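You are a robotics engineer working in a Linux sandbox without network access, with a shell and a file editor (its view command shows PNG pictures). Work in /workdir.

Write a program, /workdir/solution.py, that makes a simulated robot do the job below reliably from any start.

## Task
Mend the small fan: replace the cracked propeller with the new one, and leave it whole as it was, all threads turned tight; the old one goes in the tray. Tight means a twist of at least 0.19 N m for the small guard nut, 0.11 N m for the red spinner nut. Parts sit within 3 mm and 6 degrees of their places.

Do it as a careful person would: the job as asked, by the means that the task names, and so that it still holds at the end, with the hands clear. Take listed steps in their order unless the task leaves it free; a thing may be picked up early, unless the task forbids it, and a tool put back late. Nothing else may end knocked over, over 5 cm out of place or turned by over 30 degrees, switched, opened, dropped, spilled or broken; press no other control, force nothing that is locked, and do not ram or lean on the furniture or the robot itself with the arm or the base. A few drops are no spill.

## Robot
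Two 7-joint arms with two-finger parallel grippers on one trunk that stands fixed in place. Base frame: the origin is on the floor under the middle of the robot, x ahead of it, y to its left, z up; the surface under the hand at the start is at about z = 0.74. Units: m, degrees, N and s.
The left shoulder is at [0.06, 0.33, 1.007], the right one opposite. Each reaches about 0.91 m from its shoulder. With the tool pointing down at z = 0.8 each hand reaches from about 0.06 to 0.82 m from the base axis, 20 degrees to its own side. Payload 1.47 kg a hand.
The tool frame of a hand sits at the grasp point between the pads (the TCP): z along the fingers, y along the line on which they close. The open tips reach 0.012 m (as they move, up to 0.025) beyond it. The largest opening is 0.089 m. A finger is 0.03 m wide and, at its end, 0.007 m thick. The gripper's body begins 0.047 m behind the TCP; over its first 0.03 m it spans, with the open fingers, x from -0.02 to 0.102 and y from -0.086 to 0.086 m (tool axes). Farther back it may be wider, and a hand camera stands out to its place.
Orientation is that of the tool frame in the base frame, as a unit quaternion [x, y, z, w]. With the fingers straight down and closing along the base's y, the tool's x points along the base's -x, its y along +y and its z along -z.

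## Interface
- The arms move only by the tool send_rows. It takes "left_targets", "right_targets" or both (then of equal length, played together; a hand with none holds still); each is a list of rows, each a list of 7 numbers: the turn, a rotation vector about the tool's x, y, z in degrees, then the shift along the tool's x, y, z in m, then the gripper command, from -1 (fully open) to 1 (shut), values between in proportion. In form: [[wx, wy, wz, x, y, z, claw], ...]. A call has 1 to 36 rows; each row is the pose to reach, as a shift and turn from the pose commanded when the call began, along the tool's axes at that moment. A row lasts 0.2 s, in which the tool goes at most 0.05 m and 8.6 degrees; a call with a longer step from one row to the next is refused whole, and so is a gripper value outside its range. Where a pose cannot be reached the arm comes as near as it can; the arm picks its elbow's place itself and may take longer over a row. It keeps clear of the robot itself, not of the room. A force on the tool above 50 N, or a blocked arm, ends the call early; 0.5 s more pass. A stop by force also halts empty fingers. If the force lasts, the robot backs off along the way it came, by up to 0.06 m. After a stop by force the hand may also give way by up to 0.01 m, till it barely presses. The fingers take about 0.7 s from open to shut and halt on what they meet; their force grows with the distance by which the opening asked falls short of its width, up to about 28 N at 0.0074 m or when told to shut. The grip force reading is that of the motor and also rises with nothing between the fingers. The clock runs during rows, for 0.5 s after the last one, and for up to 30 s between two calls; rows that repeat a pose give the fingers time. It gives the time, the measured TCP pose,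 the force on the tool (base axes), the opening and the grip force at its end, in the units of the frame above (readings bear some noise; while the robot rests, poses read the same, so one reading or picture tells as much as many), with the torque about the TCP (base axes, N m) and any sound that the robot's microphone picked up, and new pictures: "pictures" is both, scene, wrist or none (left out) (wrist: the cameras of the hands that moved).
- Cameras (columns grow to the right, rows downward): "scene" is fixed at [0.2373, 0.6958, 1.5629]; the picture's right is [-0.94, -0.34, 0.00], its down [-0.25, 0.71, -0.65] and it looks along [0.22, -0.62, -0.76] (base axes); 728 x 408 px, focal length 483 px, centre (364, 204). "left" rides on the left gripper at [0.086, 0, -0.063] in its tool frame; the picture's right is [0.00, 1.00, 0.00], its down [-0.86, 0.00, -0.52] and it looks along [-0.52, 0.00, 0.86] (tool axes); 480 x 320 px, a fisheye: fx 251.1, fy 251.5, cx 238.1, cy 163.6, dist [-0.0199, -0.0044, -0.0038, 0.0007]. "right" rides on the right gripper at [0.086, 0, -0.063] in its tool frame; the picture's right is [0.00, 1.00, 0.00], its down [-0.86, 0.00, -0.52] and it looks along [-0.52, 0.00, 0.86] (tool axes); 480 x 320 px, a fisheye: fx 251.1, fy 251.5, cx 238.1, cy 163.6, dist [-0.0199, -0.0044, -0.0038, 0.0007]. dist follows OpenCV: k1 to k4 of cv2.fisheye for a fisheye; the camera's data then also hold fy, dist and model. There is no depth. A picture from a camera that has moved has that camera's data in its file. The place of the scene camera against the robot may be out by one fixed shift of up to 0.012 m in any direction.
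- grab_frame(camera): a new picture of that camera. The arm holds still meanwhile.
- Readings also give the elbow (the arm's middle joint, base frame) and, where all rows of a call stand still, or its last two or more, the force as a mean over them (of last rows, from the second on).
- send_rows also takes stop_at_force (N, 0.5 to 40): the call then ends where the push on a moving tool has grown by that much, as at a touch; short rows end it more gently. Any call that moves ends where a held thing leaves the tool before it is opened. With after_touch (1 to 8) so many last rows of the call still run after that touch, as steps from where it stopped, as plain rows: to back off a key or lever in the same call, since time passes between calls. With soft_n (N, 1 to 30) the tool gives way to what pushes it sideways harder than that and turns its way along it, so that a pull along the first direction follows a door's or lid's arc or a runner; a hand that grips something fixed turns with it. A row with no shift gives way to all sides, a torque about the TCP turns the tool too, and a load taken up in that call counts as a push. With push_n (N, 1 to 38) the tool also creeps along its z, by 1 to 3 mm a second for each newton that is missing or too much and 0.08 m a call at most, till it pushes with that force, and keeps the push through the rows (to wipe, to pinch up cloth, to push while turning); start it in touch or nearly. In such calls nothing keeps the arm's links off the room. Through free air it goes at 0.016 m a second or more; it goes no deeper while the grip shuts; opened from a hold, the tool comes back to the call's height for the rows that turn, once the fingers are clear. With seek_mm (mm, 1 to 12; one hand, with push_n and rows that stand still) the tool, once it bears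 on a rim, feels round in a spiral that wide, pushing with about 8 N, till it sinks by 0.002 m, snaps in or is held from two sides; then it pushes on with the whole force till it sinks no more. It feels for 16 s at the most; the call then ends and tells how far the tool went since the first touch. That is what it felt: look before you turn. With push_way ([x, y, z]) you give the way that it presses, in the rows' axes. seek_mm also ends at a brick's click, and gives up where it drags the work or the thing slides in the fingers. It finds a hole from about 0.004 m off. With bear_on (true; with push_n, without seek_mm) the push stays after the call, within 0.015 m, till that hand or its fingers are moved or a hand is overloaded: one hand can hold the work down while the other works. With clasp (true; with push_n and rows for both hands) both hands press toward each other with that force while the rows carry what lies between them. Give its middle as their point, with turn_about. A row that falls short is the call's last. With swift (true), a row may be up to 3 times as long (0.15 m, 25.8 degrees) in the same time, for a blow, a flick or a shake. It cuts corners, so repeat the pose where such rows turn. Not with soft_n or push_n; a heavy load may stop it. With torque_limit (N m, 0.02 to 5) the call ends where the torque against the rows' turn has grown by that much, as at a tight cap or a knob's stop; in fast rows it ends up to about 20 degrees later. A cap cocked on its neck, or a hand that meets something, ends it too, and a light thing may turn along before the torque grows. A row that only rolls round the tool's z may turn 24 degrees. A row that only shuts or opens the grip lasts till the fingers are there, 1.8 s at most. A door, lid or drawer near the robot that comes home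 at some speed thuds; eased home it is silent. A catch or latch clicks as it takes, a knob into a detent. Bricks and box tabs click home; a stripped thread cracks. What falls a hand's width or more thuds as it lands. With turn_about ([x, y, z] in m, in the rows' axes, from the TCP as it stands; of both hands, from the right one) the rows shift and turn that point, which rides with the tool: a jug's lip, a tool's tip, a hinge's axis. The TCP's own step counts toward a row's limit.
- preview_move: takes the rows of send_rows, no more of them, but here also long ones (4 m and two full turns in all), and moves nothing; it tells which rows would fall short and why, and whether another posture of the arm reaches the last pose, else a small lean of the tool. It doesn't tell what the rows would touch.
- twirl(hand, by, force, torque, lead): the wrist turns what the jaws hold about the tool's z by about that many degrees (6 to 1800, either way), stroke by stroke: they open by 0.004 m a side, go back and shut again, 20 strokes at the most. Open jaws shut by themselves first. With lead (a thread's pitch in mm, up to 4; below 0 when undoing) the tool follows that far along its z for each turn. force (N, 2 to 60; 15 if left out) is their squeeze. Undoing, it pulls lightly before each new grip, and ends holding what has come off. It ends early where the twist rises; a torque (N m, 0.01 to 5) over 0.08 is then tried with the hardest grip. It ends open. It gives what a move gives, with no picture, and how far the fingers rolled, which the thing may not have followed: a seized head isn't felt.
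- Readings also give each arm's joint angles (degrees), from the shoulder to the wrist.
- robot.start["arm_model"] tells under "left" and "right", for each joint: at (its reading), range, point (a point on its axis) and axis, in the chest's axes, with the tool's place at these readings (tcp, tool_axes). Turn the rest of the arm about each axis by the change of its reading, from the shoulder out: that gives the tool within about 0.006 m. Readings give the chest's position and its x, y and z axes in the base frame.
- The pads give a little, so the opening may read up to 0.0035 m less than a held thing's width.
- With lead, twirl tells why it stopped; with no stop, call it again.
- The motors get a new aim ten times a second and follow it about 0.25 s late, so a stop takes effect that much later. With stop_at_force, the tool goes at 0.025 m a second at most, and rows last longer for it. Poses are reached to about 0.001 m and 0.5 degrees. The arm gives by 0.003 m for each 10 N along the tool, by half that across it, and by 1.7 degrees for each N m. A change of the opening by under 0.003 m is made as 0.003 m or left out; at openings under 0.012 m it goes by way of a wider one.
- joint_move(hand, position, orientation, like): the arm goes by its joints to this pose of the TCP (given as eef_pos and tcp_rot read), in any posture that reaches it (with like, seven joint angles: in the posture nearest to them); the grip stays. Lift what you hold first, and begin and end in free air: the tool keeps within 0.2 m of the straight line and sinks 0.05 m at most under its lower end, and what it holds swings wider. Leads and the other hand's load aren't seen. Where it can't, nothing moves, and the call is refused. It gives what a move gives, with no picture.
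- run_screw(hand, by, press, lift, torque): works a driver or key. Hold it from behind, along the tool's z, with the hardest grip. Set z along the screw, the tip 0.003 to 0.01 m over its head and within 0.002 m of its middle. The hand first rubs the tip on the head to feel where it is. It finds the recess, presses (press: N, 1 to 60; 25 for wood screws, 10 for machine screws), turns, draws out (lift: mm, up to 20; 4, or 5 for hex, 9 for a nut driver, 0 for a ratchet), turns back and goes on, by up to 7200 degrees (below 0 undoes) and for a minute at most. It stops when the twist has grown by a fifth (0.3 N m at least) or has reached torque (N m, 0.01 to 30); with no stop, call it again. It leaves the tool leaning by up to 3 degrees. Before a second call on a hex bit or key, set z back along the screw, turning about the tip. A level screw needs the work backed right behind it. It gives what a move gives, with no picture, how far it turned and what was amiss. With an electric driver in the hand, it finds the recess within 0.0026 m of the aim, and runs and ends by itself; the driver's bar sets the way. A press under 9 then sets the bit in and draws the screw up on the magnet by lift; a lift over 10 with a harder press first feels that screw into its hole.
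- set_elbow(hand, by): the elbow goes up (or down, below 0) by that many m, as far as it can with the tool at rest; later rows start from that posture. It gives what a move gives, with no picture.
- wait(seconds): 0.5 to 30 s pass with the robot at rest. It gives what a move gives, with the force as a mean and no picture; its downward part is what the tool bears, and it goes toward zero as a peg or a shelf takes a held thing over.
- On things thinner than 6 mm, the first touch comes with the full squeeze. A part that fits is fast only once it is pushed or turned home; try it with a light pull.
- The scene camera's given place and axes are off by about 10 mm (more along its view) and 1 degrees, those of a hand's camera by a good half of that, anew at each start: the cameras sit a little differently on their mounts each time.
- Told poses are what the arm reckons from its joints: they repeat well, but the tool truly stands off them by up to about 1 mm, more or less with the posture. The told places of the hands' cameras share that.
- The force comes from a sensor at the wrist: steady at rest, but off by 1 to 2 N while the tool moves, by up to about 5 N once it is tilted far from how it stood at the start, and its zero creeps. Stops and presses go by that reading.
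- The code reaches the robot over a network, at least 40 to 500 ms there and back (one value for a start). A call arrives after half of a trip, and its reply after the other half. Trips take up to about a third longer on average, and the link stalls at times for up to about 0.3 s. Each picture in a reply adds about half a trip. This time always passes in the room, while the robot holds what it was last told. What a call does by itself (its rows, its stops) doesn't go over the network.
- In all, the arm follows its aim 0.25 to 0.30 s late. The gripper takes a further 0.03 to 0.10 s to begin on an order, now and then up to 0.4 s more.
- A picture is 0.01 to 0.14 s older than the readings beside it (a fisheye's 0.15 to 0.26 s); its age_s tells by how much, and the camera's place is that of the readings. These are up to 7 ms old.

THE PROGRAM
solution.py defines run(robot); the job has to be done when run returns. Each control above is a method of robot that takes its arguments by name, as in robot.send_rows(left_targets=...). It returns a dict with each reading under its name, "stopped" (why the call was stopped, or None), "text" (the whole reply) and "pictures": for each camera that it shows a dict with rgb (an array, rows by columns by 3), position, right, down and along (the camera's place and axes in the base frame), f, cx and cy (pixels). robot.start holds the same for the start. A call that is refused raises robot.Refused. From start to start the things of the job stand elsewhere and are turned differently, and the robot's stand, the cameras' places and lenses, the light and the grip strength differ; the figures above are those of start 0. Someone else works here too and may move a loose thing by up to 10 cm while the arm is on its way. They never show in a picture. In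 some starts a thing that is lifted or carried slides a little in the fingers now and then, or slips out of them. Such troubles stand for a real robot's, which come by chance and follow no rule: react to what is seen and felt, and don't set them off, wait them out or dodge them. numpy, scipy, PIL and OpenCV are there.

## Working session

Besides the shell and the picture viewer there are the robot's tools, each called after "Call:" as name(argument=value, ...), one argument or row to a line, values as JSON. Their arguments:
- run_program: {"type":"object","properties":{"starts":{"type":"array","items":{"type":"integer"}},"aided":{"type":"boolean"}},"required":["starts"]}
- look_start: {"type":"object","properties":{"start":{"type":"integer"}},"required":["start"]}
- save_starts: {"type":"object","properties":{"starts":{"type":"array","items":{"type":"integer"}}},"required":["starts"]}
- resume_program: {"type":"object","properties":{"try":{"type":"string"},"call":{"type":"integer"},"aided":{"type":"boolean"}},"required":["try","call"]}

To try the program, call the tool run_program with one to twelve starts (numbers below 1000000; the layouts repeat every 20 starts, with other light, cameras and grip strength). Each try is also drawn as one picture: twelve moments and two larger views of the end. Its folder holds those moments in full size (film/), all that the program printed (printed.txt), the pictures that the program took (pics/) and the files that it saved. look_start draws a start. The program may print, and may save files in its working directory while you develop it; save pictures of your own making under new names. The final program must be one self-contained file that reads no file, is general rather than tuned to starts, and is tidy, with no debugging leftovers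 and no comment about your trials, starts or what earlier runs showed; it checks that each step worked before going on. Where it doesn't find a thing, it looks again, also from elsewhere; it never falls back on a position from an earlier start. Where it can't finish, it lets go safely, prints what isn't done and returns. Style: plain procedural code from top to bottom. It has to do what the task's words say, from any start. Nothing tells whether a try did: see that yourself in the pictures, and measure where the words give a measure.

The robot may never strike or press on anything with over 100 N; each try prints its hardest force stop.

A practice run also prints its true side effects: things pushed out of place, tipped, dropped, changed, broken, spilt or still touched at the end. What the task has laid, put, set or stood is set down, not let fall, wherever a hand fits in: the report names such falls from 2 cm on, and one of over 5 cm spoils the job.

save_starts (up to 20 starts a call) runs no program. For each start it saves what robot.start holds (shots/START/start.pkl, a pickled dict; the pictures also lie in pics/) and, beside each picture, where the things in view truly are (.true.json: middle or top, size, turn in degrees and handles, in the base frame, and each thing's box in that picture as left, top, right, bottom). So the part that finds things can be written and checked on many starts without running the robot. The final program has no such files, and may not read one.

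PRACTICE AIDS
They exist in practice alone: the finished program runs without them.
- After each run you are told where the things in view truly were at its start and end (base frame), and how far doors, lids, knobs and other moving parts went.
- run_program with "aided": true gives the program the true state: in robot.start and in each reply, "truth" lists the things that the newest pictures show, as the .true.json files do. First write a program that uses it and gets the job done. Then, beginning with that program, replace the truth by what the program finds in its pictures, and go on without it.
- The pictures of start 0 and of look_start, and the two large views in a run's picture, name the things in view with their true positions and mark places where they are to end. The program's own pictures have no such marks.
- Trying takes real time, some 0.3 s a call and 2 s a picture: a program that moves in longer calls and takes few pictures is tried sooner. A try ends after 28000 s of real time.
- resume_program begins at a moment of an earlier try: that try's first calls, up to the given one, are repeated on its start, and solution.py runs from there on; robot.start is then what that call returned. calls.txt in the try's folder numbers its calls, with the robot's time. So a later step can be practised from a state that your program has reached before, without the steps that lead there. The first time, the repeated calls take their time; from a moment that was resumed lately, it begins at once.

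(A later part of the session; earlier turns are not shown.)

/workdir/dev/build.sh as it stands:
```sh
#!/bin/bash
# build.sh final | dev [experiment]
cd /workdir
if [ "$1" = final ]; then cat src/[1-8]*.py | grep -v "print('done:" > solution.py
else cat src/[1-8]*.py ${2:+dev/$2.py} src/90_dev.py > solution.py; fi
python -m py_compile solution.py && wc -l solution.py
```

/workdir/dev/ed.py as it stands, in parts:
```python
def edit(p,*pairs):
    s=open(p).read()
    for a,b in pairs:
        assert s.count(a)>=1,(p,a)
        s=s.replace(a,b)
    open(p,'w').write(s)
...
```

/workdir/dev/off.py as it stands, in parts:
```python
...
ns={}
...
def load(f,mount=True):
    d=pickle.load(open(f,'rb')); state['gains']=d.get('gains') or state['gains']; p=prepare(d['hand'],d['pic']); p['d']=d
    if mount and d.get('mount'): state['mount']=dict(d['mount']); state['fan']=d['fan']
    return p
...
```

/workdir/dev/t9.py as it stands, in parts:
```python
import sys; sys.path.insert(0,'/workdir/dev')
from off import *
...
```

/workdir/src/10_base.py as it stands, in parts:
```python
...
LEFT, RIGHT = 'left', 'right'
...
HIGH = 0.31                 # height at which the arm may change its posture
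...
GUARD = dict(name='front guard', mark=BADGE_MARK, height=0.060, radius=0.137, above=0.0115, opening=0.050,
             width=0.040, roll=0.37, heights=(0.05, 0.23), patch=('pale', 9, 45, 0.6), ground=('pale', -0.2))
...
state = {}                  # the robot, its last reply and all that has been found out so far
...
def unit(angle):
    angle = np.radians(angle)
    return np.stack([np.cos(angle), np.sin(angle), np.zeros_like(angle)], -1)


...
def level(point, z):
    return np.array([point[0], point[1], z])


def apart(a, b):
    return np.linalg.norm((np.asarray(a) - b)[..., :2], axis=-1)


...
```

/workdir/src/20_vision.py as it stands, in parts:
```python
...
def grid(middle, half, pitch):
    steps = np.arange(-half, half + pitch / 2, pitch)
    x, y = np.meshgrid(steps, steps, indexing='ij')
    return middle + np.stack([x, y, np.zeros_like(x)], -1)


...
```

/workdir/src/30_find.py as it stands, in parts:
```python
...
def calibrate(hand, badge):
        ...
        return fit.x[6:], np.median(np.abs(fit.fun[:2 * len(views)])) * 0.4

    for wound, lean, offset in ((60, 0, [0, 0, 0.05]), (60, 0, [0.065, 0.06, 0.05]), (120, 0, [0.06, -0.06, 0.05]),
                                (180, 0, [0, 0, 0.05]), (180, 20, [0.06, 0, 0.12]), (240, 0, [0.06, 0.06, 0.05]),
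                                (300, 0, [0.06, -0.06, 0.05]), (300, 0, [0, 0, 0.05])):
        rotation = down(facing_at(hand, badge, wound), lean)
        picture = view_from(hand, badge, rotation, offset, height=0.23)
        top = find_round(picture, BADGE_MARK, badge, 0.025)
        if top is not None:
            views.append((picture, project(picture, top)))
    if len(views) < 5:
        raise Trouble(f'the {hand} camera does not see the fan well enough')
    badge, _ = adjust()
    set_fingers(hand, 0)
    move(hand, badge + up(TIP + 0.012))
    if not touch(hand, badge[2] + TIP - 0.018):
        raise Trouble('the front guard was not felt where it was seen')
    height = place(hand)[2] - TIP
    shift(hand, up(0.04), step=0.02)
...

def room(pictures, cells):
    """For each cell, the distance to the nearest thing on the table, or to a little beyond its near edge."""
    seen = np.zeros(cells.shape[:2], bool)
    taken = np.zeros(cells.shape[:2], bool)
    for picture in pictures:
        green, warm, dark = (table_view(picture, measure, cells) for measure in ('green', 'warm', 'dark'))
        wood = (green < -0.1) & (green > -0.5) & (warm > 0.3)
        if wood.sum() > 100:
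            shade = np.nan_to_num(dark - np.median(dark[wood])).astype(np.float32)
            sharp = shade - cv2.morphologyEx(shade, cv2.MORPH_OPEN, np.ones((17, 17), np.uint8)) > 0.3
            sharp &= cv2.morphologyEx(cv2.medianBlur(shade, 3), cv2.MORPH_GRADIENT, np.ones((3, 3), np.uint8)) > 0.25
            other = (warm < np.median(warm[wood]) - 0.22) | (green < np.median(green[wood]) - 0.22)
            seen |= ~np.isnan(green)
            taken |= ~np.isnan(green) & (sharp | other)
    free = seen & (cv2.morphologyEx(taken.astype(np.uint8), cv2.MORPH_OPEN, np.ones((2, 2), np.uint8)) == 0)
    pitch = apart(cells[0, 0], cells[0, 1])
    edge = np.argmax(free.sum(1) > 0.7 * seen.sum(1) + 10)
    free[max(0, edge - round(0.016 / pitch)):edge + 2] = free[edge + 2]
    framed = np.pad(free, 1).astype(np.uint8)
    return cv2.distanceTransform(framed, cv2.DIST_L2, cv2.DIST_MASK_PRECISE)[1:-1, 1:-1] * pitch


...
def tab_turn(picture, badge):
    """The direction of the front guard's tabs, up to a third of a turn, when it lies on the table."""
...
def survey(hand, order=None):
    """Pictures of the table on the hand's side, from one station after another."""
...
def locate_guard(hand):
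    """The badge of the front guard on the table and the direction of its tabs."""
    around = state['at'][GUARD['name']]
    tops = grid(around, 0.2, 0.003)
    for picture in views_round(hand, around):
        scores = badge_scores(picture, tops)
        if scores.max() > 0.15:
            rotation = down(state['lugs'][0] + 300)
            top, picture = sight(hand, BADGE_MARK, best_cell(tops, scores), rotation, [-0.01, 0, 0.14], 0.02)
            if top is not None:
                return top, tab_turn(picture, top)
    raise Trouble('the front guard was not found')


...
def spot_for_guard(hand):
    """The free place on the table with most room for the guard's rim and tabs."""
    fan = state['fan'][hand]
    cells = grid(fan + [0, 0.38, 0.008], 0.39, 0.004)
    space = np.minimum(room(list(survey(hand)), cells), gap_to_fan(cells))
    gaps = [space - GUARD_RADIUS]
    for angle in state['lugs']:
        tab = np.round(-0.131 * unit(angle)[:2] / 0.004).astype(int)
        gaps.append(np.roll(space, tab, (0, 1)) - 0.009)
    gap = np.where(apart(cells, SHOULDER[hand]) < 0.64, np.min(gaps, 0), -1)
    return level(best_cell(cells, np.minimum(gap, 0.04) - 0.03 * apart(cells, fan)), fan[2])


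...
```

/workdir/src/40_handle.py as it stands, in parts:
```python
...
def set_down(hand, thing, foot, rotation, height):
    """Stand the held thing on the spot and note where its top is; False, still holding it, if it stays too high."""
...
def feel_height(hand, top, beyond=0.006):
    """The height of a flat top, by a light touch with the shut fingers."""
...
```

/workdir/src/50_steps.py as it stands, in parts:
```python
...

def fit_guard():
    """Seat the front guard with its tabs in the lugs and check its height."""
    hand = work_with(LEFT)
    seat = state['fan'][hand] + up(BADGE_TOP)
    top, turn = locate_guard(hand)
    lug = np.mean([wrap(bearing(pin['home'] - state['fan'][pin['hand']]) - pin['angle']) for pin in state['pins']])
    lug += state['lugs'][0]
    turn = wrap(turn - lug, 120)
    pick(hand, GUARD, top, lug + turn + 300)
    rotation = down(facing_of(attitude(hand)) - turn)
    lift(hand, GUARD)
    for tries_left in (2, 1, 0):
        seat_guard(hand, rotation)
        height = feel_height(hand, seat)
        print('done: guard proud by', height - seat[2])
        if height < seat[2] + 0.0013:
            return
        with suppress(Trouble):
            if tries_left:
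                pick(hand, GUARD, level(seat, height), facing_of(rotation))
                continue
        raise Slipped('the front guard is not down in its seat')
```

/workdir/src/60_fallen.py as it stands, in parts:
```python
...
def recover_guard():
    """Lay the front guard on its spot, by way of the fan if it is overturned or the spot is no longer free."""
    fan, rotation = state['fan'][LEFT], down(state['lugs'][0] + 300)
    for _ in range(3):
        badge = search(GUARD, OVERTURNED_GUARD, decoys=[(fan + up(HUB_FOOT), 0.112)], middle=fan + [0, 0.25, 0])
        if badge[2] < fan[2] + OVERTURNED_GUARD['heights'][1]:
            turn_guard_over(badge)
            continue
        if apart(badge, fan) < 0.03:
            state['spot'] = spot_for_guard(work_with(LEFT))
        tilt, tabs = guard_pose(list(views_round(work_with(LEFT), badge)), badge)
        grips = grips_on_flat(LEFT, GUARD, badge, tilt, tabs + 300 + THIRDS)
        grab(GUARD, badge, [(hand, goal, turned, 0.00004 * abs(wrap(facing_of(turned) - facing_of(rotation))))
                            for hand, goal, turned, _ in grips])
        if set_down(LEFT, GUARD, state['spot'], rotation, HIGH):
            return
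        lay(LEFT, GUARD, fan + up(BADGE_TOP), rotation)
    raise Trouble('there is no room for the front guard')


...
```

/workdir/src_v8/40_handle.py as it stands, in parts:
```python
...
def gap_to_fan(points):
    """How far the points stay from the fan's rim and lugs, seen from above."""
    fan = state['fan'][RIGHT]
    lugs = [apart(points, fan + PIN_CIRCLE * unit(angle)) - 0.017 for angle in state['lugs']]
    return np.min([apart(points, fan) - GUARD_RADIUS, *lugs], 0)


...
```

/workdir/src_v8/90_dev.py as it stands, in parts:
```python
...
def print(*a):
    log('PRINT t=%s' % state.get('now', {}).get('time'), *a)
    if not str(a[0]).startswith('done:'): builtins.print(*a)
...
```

```bash
cd /workdir && rm -rf src_v9 && cp -r src src_v9 && cat > /tmp/e1.py <<'EOF'
import sys; sys.path.insert(0,'/workdir/dev')
from ed import *
edit('/workdir/src/30_find.py',
('''def room(pictures, cells):
    """For each cell, the distance to the nearest thing on the table, or to a little beyond its near edge."""''',
'''def room(pictures, cells, overhang=0.016):
    """For each cell, the distance to the nearest thing on the table, or to `overhang` beyond its near edge."""'''),
('round(0.016 / pitch)','round(overhang / pitch)'),
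('''    cells = grid(fan + [0, 0.38, 0.008], 0.39, 0.004)
    space = np.minimum(room(list(survey(hand)), cells), gap_to_fan(cells))''',
'''    cells = grid(fan + [0, 0.38, 0.018], 0.39, 0.004)
    space = np.minimum(room(list(survey(hand)), cells, 0.028), gap_to_fan(cells))'''),
('''            if top is not None:
                return top, tab_turn(picture, top)
''','''            if top is not None:
                return level(top, feel_height(hand, top)), tab_turn(picture, top)
'''),
('''    """The badge of the front guard on the table and the direction of its tabs."""''',
'''    """The badge of the front guard on the table, with its height as felt, and the direction of its tabs."""'''))
edit('/workdir/src/60_fallen.py',
('''    """Lay the front guard on its spot, by way of the fan if it is overturned or the spot is no longer free."""''',
'''    """Lay the front guard on its spot, by way of the fan if it is overturned or the spot has proved bad."""'''),
('''        if set_down(LEFT, GUARD, state['spot'], rotation, HIGH):
''','''        if apart(badge, state['spot']) > 0.015 and set_down(LEFT, GUARD, state['spot'], rotation, HIGH):
'''))
edit('/workdir/src/50_steps.py' if 'def fit_guard' in open('/workdir/src/50_steps.py').read() else '/workdir/src/40_handle.py',
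('''    top, turn = locate_guard(hand)
''','''    top, turn = locate_guard(hand)
    print('done: guard lies at', top - state['fan'][hand])
'''))
EOF
python /tmp/e1.py && diff -r src src_v9; dev/build.sh dev
```

```text
diff -r src/30_find.py src_v9/30_find.py
97,98c97,98
< def room(pictures, cells, overhang=0.016):
<     """For each cell, the distance to the nearest thing on the table, or to `overhang` beyond its near edge."""
---
> def room(pictures, cells):
>     """For each cell, the distance to the nearest thing on the table, or to a little beyond its near edge."""
114c114
<     free[max(0, edge - round(overhang / pitch)):edge + 2] = free[edge + 2]
---
>     free[max(0, edge - round(0.016 / pitch)):edge + 2] = free[edge + 2]
239c239
<     """The badge of the front guard on the table, with its height as felt, and the direction of its tabs."""
---
>     """The badge of the front guard on the table and the direction of its tabs."""
248c248
<                 return level(top, feel_height(hand, top)), tab_turn(picture, top)
---
>                 return top, tab_turn(picture, top)
265,266c265,266
<     cells = grid(fan + [0, 0.38, 0.018], 0.39, 0.004)
<     space = np.minimum(room(list(survey(hand)), cells, 0.028), gap_to_fan(cells))
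---
>     cells = grid(fan + [0, 0.38, 0.008], 0.39, 0.004)
>     space = np.minimum(room(list(survey(hand)), cells), gap_to_fan(cells))
diff -r src/50_steps.py src_v9/50_steps.py
137d136
<     print('done: guard lies at', top - state['fan'][hand])
diff -r src/60_fallen.py src_v9/60_fallen.py
195c195
<     """Lay the front guard on its spot, by way of the fan if it is overturned or the spot has proved bad."""
---
>     """Lay the front guard on its spot, by way of the fan if it is overturned or the spot is no longer free."""
208c208
<         if apart(badge, state['spot']) > 0.015 and set_down(LEFT, GUARD, state['spot'], rotation, HIGH):
---
>         if set_down(LEFT, GUARD, state['spot'], rotation, HIGH):
1903 solution.py
```

```bash
cd /workdir/dev && cat off.py | head -40 && cat > sp3.py <<'EOF'
from off import *
import re
for run in sorted(glob.glob('/workdir/runs/04[0-9]_*')):
    if not os.path.exists(run+'/log.txt'): continue
    lay=int(run.split('start')[1])%20
    ps=re.findall(r'pic (p\d+) left take_guard_off/spot_for_guard',open(run+'/log.txt').read())[:3]
    if len(ps)<3: continue
    P=[load(f'{run}/{p}.pkl') for p in ps]; d=P[0]['d']; state['lugs']=d['lugs']; fan=state['fan'][LEFT]
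    ns['survey']=lambda hand: P
    spot=ns['spot_for_guard'](LEFT)
    T=[t for p in P for t in p['d']['truth'] or [] if t['name']=='new propeller']
    prop=np.nan
    pts=np.vstack([spot+.122*unit(np.arange(0,360,3.)),spot+.138*unit(np.array([0,120,240.]))])
    if T:
        t=T[0]; yaw=t['yaw'] if 'yaw' in t else t['turn']; hub=np.array(t['centre'])-0.0105*unit(yaw)
        prop=min(apart(pts,hub+.05*unit(yaw+a)).min() for a in (0,120,240))-.052
    bush=apart(pts,fan+[-.07,.69,0]).min()-.01; sd=apart(pts,fan+[.064,.695,0]).min()-.03
    print('%2d'%lay,run[-8:],np.round((spot-fan)[:2]*1e3), 'x %.3f'%spot[0],'prop %.0f bush %.0f fan %.0f hand %.0f'%(prop*1e3,min(bush,sd)*1e3,gap_to_fan(pts).min()*1e3,ns['hand_gap'](spot,state['lugs'][0]+300)*1e3))
EOF
python sp3.py | sort -n
```

```text
import sys,pickle,glob,os,numpy as np,cv2
ns={}
exec(''.join(open(f).read() for f in sorted(glob.glob('/workdir/src/[1-8]*.py'))),ns)
globals().update({k:v for k,v in ns.items() if not k.startswith('__')})
state.update(mount={'left':np.zeros(6),'right':np.zeros(6)},table=.74,fan={},gains={'left':np.ones(3),'right':np.ones(3)})
def load(f,mount=True):
    d=pickle.load(open(f,'rb')); state['gains']=d.get('gains') or state['gains']; p=prepare(d['hand'],d['pic']); p['d']=d
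    if mount and d.get('mount'): state['mount']=dict(d['mount']); state['fan']=d['fan']
    return p
def ortho(p,c,half,res):
    uv=project(p,grid(np.array(c,float),half,res)[::-1,::-1]).astype(np.float32)
    return cv2.remap(p['rgb'],uv[...,0],uv[...,1],cv2.INTER_CUBIC)[...,::-1].copy()
def tile(ims,n,out):
    H=max(i.shape[0] for i in ims);W=max(i.shape[1] for i in ims)
    ims=[cv2.copyMakeBorder(i,0,H-i.shape[0]+2,0,W-i.shape[1]+2,0) for i in ims]
    while len(ims)%n: ims.append(ims[0]*0)
    cv2.imwrite(out,np.vstack([np.hstack(ims[i:i+n]) for i in range(0,len(ims),n)]))
 0 start220 [ 90. 518.] x 0.544 prop 29 bush 27 fan 280 hand 301
 1 start221 [-86. 490.] x 0.419 prop 41 bush 69 fan 242 hand 247
 2 start222 [-90. 522.] x 0.464 prop 32 bush 37 fan 275 hand 280
 3 start223 [-94. 518.] x 0.360 prop 28 bush 42 fan 270 hand 275
 4 start224 [-94. 514.] x 0.461 prop 31 bush 46 fan 265 hand 269
 5 start225 [-114.  246.] x 0.441 prop -2 bush 314 fan 6 hand 6
 6 start226 [118. 518.] x 0.622 prop 31 bush 29 fan 281 hand 311
 7 start227 [ 38. 510.] x 0.642 prop 38 bush 35 fan 266 hand 281
 8 start228 [ 78. 478.] x 0.634 prop 49 bush 65 fan 238 hand 259
 9 start209 [-118.  574.] x 0.338 prop 6 bush -5 fan 327 hand 330
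 9 start229 [ 42. 530.] x 0.497 prop 13 bush 15 fan 285 hand 300
10 start210 [-114.  554.] x 0.342 prop 14 bush 11 fan 309 hand 311
10 start230 [-114.  554.] x 0.341 prop 13 bush 11 fan 308 hand 311
11 start211 [ 86. 514.] x 0.642 prop 32 bush 30 fan 274 hand 296
11 start231 [ 86. 510.] x 0.641 prop 28 bush 34 fan 270 hand 292
12 start212 [-110.  538.] x 0.446 prop 18 bush 25 fan 291 hand 295
12 start232 [-110.  534.] x 0.445 prop 14 bush 29 fan 287 hand 290
13 start213 [162. 522.] x 0.668 prop 21 bush 31 fan 292 hand 332
13 start233 [162. 522.] x 0.667 prop 20 bush 31 fan 292 hand 331
14 start214 [-86. 506.] x 0.369 prop 41 bush 53 fan 256 hand 261
14 start214 [-86. 506.] x 0.369 prop 41 bush 53 fan 256 hand 261
14 start234 [-86. 506.] x 0.368 prop 41 bush 53 fan 258 hand 263
15 start215 [-82. 410.] x 0.525 prop 42 bush 148 fan 160 hand 166
15 start235 [-86. 402.] x 0.519 prop 39 bush 156 fan 153 hand 158
16 start216 [-90. 458.] x 0.414 prop 42 bush 101 fan 211 hand 215
17 start217 [166. 490.] x 0.670 prop 42 bush 62 fan 262 hand 305
18 start218 [-62. 494.] x 0.392 prop 46 bush 64 fan 245 hand 254
19 start219 [154. 430.] x 0.660 prop 47 bush 117 fan 203 hand 248
```

Call:
run_program(
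  starts=[310,325,329,332,345,349],
  aided=true,
)

```text
start 310: the program ran to its end; ended at 1170 s after 459 calls; force stops 0; side effects: none; picture: runs/044_start310/film.png
truly, at the start (base frame, m): new propeller middle [0.436, 0.39, 0.757], turned 157.0 degrees; small front guard middle [0.465, 0.03, 0.9], turned -90.0 degrees; small rear guard middle [0.465, 0.03, 0.855], turned -90.0 degrees; small guard nut middle [0.455, 0.03, 0.842], turned -90.0 degrees; red spinner nut middle [0.455, 0.03, 0.9], turned -90.0 degrees; black guard pin middle [0.582, 0.03, 0.876], turned -90.0 degrees; black guard pin middle [0.391, 0.14, 0.876], turned -90.0 degrees; black guard pin middle [0.391, -0.08, 0.876], turned -90.0 degrees; cracked propeller middle [0.455, 0.02, 0.874], turned -90.0 degrees; guard scrap top [0.463, -0.192, 0.744], turned -91.0 degrees
truly, at the end (base frame, m): new propeller middle [0.446, 0.035, 0.874], turned 149.0 degrees; small front guard middle [0.465, 0.03, 0.9], turned -90.0 degrees; small rear guard middle [0.465, 0.03, 0.855], turned -90.0 degrees; red spinner nut middle [0.455, 0.03, 0.9], turned 146.0 degrees; black guard pin middle [0.582, 0.03, 0.876], turned -89.0 degrees; black guard pin middle [0.392, -0.08, 0.875], turned -89.0 degrees; cracked propeller middle [0.476, -0.202, 0.761], turned -68.0 degrees; guard scrap top [0.463, -0.192, 0.744], turned -91.0 degrees; yellow cross screwdriver middle [0.519, 0.725, 0.848], turned 83.0 degrees; rubber cord bush middle [0.385, 0.72, 0.755], turned -90.0 degrees; red fibre washer middle [0.31, 0.78, 0.751], turned -90.0 degrees; grey pivot cap middle [0.385, 0.79, 0.747], turned -90.0 degrees
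The fan is mended.

start 325: the program ran to its end; ended at 1367 s after 565 calls; force stops 0; side effects: none; picture: runs/044_start325/film.png
truly, at the start (base frame, m): new propeller middle [0.587, 0.399, 0.757], turned -84.0 degrees; small front guard middle [0.565, 0.03, 0.9], turned -90.0 degrees; small rear guard middle [0.565, 0.03, 0.855], turned -90.0 degrees; red spinner nut middle [0.555, 0.03, 0.9], turned -90.0 degrees; black guard pin middle [0.682, 0.03, 0.876], turned -90.0 degrees; black guard pin middle [0.491, 0.14, 0.876], turned -90.0 degrees; black guard pin middle [0.491, -0.08, 0.876], turned -90.0 degrees; cracked propeller middle [0.555, 0.02, 0.874], turned -90.0 degrees; guard scrap top [0.6, -0.248, 0.744], turned -93.0 degrees
truly, at the end (base frame, m): new propeller middle [0.555, 0.02, 0.874], turned -91.0 degrees; small front guard middle [0.565, 0.03, 0.9], turned -90.0 degrees; small rear guard middle [0.565, 0.03, 0.855], turned -90.0 degrees; small guard nut middle [0.555, 0.03, 0.842], turned -88.0 degrees; red spinner nut middle [0.555, 0.03, 0.9], turned 51.0 degrees; black guard pin middle [0.682, 0.03, 0.877], turned -91.0 degrees; black guard pin middle [0.492, 0.14, 0.875], turned -90.0 degrees; black guard pin middle [0.492, -0.08, 0.877], turned -87.0 degrees; cracked propeller middle [0.587, -0.235, 0.761], turned 125.0 degrees; guard scrap top [0.6, -0.248, 0.744], turned -93.0 degrees; rubber cord bush middle [0.485, 0.72, 0.755], turned -90.0 degrees; red fibre washer middle [0.41, 0.78, 0.751], turned -90.0 degrees
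the spinner nut is not where it was seen; trying again
the spinner nut lies in a tight place; trying again
the held thing slipped out; trying again
The fan is mended.

start 329: the program ran to its end; ended at 1131 s after 453 calls; force stops 0; side effects: none; picture: runs/044_start329/film.png
truly, at the start (base frame, m): new propeller middle [0.377, 0.289, 0.757], turned 108.0 degrees; small front guard middle [0.465, -0.07, 0.9], turned -90.0 degrees; small rear guard middle [0.465, -0.07, 0.855], turned -90.0 degrees; black guard pin middle [0.582, -0.07, 0.876], turned -90.0 degrees; black guard pin middle [0.391, 0.04, 0.876], turned -90.0 degrees; black guard pin middle [0.392, -0.18, 0.876], turned -90.0 degrees; cracked propeller middle [0.455, -0.08, 0.874], turned -90.0 degrees; guard scrap top [0.526, -0.342, 0.744], turned -58.0 degrees
truly, at the end (base frame, m): new propeller middle [0.464, -0.065, 0.874], turned 30.0 degrees; small front guard middle [0.464, -0.07, 0.9], turned -90.0 degrees; small rear guard middle [0.465, -0.07, 0.855], turned -90.0 degrees; red spinner nut middle [0.455, -0.07, 0.9], turned -59.0 degrees; black guard pin middle [0.582, -0.07, 0.875], turned -89.0 degrees; black guard pin middle [0.392, 0.04, 0.877], turned -92.0 degrees; black guard pin middle [0.392, -0.18, 0.877], turned -89.0 degrees; cracked propeller middle [0.511, -0.346, 0.761], turned 149.0 degrees; guard scrap top [0.526, -0.342, 0.744], turned -58.0 degrees; yellow cross screwdriver middle [0.519, 0.625, 0.848], turned 83.0 degrees; rubber cord bush middle [0.385, 0.62, 0.755], turned -90.0 degrees; red fibre washer middle [0.31, 0.68, 0.751], turned -90.0 degrees; grey pivot cap middle [0.385, 0.69, 0.747], turned -90.0 degrees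; pointer dial middle [0.465, 0.69, 0.751], turned -60.0 degrees; toothed tilt ring middle [0.32, 0.765, 0.744], turned -90.0 degrees; black capacitor middle [0.395, 0.775, 0.755], turned -96.0 degrees
The fan is mended.

start 332: the program ran to its end; ended at 1235 s after 444 calls; force stops 0; side effects: none; picture: runs/044_start332/film.png
truly, at the start (base frame, m): new propeller middle [0.543, 0.301, 0.757], turned -147.0 degrees; small front guard middle [0.565, -0.02, 0.9], turned -90.0 degrees; small rear guard middle [0.565, -0.02, 0.855], turned -90.0 degrees; red spinner nut middle [0.555, -0.02, 0.9], turned -90.0 degrees; black guard pin middle [0.682, -0.02, 0.876], turned -90.0 degrees; black guard pin middle [0.491, 0.09, 0.876], turned -90.0 degrees; black guard pin middle [0.492, -0.13, 0.876], turned -90.0 degrees; cracked propeller middle [0.555, -0.03, 0.874], turned -90.0 degrees; guard scrap top [0.601, -0.266, 0.744], turned -62.0 degrees
truly, at the end (base frame, m): new propeller middle [0.546, -0.015, 0.874], turned 152.0 degrees; small front guard middle [0.565, -0.02, 0.9], turned -90.0 degrees; small rear guard middle [0.565, -0.02, 0.855], turned -90.0 degrees; red spinner nut middle [0.555, -0.02, 0.9], turned 91.0 degrees; black guard pin middle [0.682, -0.02, 0.876], turned -90.0 degrees; black guard pin middle [0.491, 0.09, 0.875], turned -90.0 degrees; black guard pin middle [0.492, -0.13, 0.875], turned -89.0 degrees; cracked propeller middle [0.585, -0.264, 0.761], turned 142.0 degrees; guard scrap top [0.601, -0.266, 0.744], turned -62.0 degrees; rubber cord bush middle [0.485, 0.67, 0.755], turned -90.0 degrees; red fibre washer middle [0.41, 0.73, 0.751], turned -90.0 degrees; yellow cross screwdriver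 middle [0.619, 0.675, 0.848], turned 83.0 degrees; grey pivot cap middle [0.485, 0.74, 0.747], turned -90.0 degrees
The fan is mended.

start 345: the program ran to its end; ended at 1133 s after 447 calls; force stops 0; side effects: none; picture: runs/044_start345/film.png
truly, at the start (base frame, m): new propeller middle [0.587, 0.399, 0.757], turned -84.0 degrees; small front guard middle [0.565, 0.03, 0.9], turned -90.0 degrees; small rear guard middle [0.565, 0.03, 0.855], turned -90.0 degrees; small guard nut middle [0.555, 0.03, 0.842], turned -90.0 degrees; red spinner nut middle [0.555, 0.03, 0.9], turned -90.0 degrees; black guard pin middle [0.682, 0.03, 0.876], turned -90.0 degrees; black guard pin middle [0.491, 0.14, 0.876], turned -90.0 degrees; black guard pin middle [0.491, -0.08, 0.876], turned -90.0 degrees; cracked propeller middle [0.555, 0.02, 0.874], turned -90.0 degrees; guard scrap top [0.6, -0.248, 0.744], turned -93.0 degrees
truly, at the end (base frame, m): new propeller middle [0.555, 0.02, 0.874], turned -89.0 degrees; small front guard middle [0.565, 0.03, 0.9], turned -90.0 degrees; small rear guard middle [0.565, 0.03, 0.855], turned -90.0 degrees; small guard nut middle [0.555, 0.03, 0.842], turned -89.0 degrees; red spinner nut middle [0.555, 0.03, 0.9], turned -25.0 degrees; black guard pin middle [0.682, 0.03, 0.875], turned -91.0 degrees; black guard pin middle [0.492, 0.14, 0.876], turned -91.0 degrees; black guard pin middle [0.492, -0.08, 0.875], turned -89.0 degrees; cracked propeller middle [0.588, -0.235, 0.761], turned 125.0 degrees; guard scrap top [0.6, -0.248, 0.744], turned -93.0 degrees; rubber cord bush middle [0.485, 0.72, 0.755], turned -90.0 degrees; red fibre washer middle [0.41, 0.78, 0.751], turned -90.0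 degrees; yellow cross screwdriver middle [0.619, 0.725, 0.848], turned 83.0 degrees
The fan is mended.

start 349: the program ran to its end; ended at 1236 s after 476 calls; force stops 0; side effects: none; picture: runs/044_start349/film.png
truly, at the start (base frame, m): new propeller middle [0.377, 0.289, 0.757], turned 108.0 degrees; small front guard middle [0.465, -0.07, 0.9], turned -90.0 degrees; small rear guard middle [0.465, -0.07, 0.855], turned -90.0 degrees; small guard nut middle [0.455, -0.07, 0.842], turned -90.0 degrees; red spinner nut middle [0.455, -0.07, 0.9], turned -90.0 degrees; black guard pin middle [0.582, -0.07, 0.876], turned -90.0 degrees; black guard pin middle [0.391, 0.04, 0.876], turned -90.0 degrees; black guard pin middle [0.392, -0.18, 0.876], turned -90.0 degrees; cracked propeller middle [0.455, -0.08, 0.874], turned -90.0 degrees; guard scrap top [0.526, -0.342, 0.744], turned -58.0 degrees
truly, at the end (base frame, m): new propeller middle [0.464, -0.065, 0.874], turned 29.0 degrees; small front guard middle [0.465, -0.07, 0.9], turned -90.0 degrees; small rear guard middle [0.465, -0.07, 0.855], turned -90.0 degrees; red spinner nut middle [0.455, -0.07, 0.9], turned -60.0 degrees; black guard pin middle [0.582, -0.07, 0.875], turned -88.0 degrees; black guard pin middle [0.392, -0.18, 0.876], turned -88.0 degrees; cracked propeller middle [0.51, -0.345, 0.761], turned 149.0 degrees; guard scrap top [0.526, -0.342, 0.744], turned -58.0 degrees; yellow cross screwdriver middle [0.519, 0.625, 0.848], turned 83.0 degrees; rubber cord bush middle [0.385, 0.62, 0.755], turned -90.0 degrees; red fibre washer middle [0.31, 0.68, 0.751], turned -90.0 degrees; grey pivot cap middle [0.385, 0.69, 0.747], turned -90.0 degrees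; toothed tilt ring middle [0.32, 0.765, 0.744], turned -90.0 degrees; black capacitor middle [0.395, 0.775, 0.755], turned -96.0 degrees; pole clamp knob middle [0.555, 0.716, 0.769], turned -90.0 degrees
The fan is mended.
```

```bash
cd /workdir && for r in runs/044_*; do echo $r; grep PRINT $r/log.txt | grep -E "guard lies|guard proud|spinner proud|trying|search|grab" | cut -c1-170; done; cat dev/lint.py | head -40
```

```text
runs/044_start310
PRINT t=864.6 done: spinner proud by 0.0002
PRINT t=892.4 done: guard lies at [-0.1078, 0.5583, 0.0597]
PRINT t=937.5 done: guard proud by -0.0004
runs/044_start325
PRINT t=696.5 the spinner nut is not where it was seen; trying again
PRINT t=705.2 the spinner nut lies in a tight place; trying again
PRINT t=730.8 done: search spinner nut 1.1337000131607056 [0.4082, -0.0472, 0.7549]
PRINT t=747.8 done: grab 0.0091 right 165.0 [0.4535, -0.1215, -0.8829]
PRINT t=771.6 the held thing slipped out; trying again
PRINT t=804.7 done: search spinner nut 1.2204999923706055 [0.4478, -0.115, 0.7499]
PRINT t=821.8 done: grab 0.0066 right 180.0 [0.4695, -0.0, -0.8829]
PRINT t=1078.6 done: spinner proud by 0.0002
PRINT t=1105.0 done: guard lies at [-0.1193, 0.2453, 0.06]
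PRINT t=1146.2 done: guard proud by -0.0001
runs/044_start329
PRINT t=847.0 done: spinner proud by 0.0003
PRINT t=872.3 done: guard lies at [0.0421, 0.5344, 0.0599]
PRINT t=913.2 done: guard proud by -0.0002
runs/044_start332
PRINT t=927.2 done: spinner proud by -0.0
PRINT t=954.7 done: guard lies at [-0.1065, 0.5382, 0.0598]
PRINT t=1000.2 done: guard proud by -0.0001
runs/044_start345
PRINT t=851.4 done: spinner proud by 0.0002
PRINT t=878.2 done: guard lies at [-0.118, 0.246, 0.0596]
PRINT t=917.9 done: guard proud by -0.0002
runs/044_start349
PRINT t=899.9 done: spinner proud by 0.0003
PRINT t=928.9 done: guard lies at [0.0381, 0.5337, 0.0597]
PRINT t=973.9 done: guard proud by 0.0002
import ast, builtins, re, collections
src=open('/workdir/solution.py').read(); t=ast.parse(src)
top={}
for n in t.body:
    if isinstance(n,(ast.FunctionDef,ast.ClassDef)): top[n.name]=n.lineno
    elif isinstance(n,ast.Assign):
        for x in n.targets:
            for y in ast.walk(x):
                if isinstance(y,ast.Name): top[y.id]=n.lineno
    elif isinstance(n,(ast.Import,ast.ImportFrom)):
        for a in n.names: top[a.asname or a.name]=n.lineno
uses=collections.defaultdict(list)
for n in ast.walk(t):
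    if isinstance(n,ast.Name) and isinstance(n.ctx,ast.Load): uses[n.id].append(n.lineno)
print('unused', [k for k in top if k not in uses])
for f in t.body:
    if isinstance(f,ast.FunctionDef):
        st={n.id for n in ast.walk(f) if isinstance(n,ast.Name) and isinstance(n.ctx,ast.Store)}|{a.arg for n in ast.walk(f) if isinstance(n,ast.arguments) for a in n.args+[x for x in (n.vararg,n.kwarg) if x]+n.kwonlyargs}|{n.name for n in ast.walk(f) if isinstance(n,(ast.FunctionDef,ast.ExceptHandler)) and n is not f and n.name}
        ld={n.id for n in ast.walk(f) if isinstance(n,ast.Name) and isinstance(n.ctx,ast.Load)}
        if st-ld-{'_'}: print(f.name,'unused locals',st-ld-{'_'})
        if ld-st-set(top)-set(dir(builtins)): print(f.name,'UNDEFINED',ld-st-set(top)-set(dir(builtins)))
        if st&set(top): print(f.name,'shadows',st&set(top))
        fw=[k for k in ld-st if top.get(k,0)>f.lineno]
        if fw: print(f.name,'forward',fw)
print('long',[(i+1,len(l)) for i,l in enumerate(src.split('\n')) if len(l)>120])
print('no doc',[f.name for f in t.body if isinstance(f,ast.FunctionDef) and not ast.get_docstring(f) and f.end_lineno-f.lineno>5])
```

View /workdir/runs/044_start310/film.png

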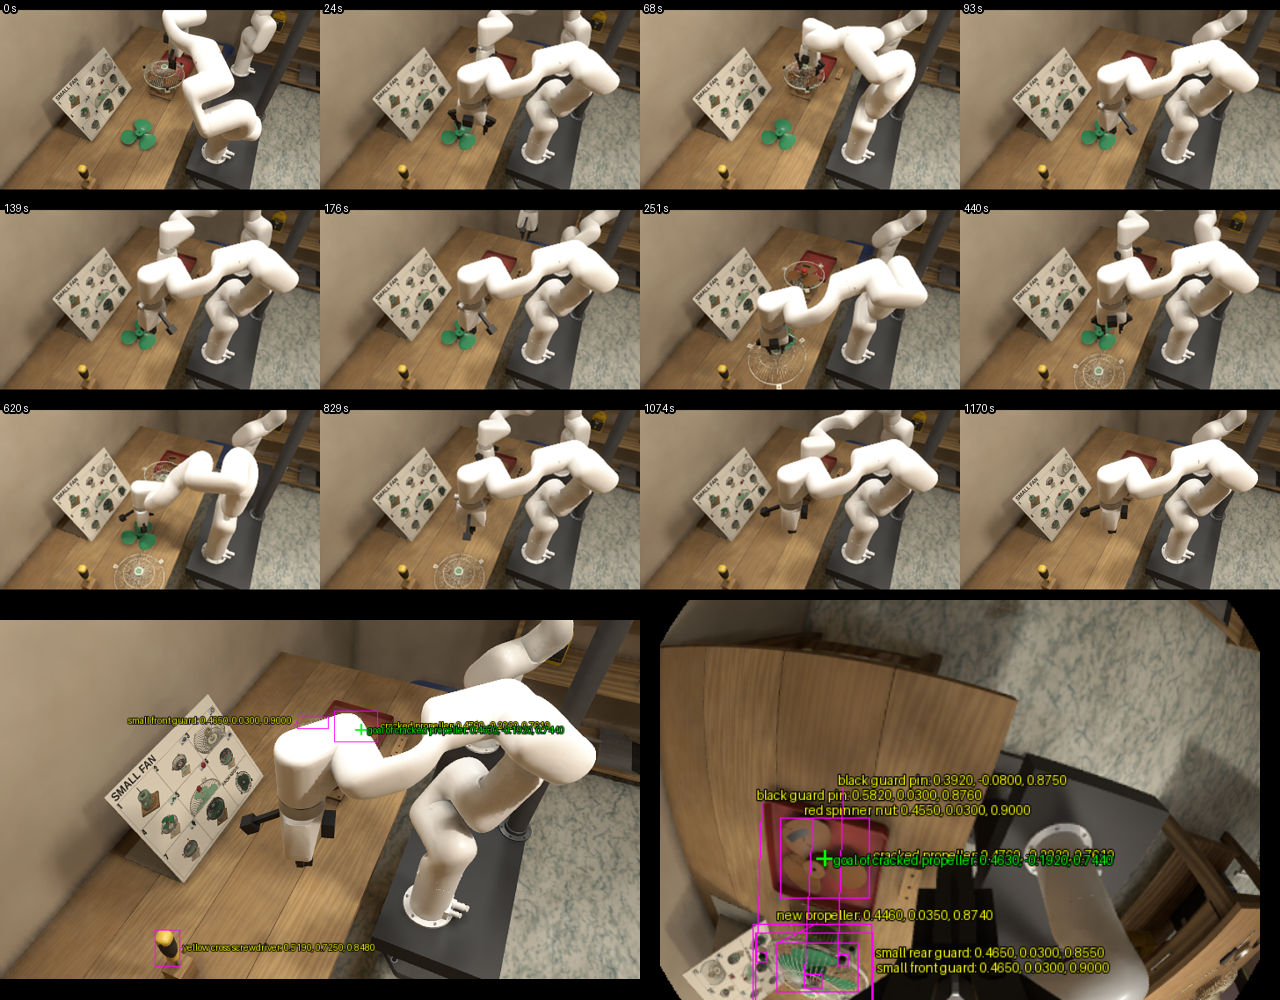

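```bash
cd /workdir && dev/build.sh final && python dev/lint.py && grep -nE "done:|truth|open\(|pickle|start [0-9]" solution.py; md5sum solution.py
```

```text
1846 solution.py
unused ['run']
locate_guard forward ['feel_height']
long []
no doc []
1843:        print(f"Stopped: {trouble}. Not done: {'; '.join(name for name, _ in steps)}.")
dbc7b74e5af41a0acd0236d9b187029a  solution.py
```

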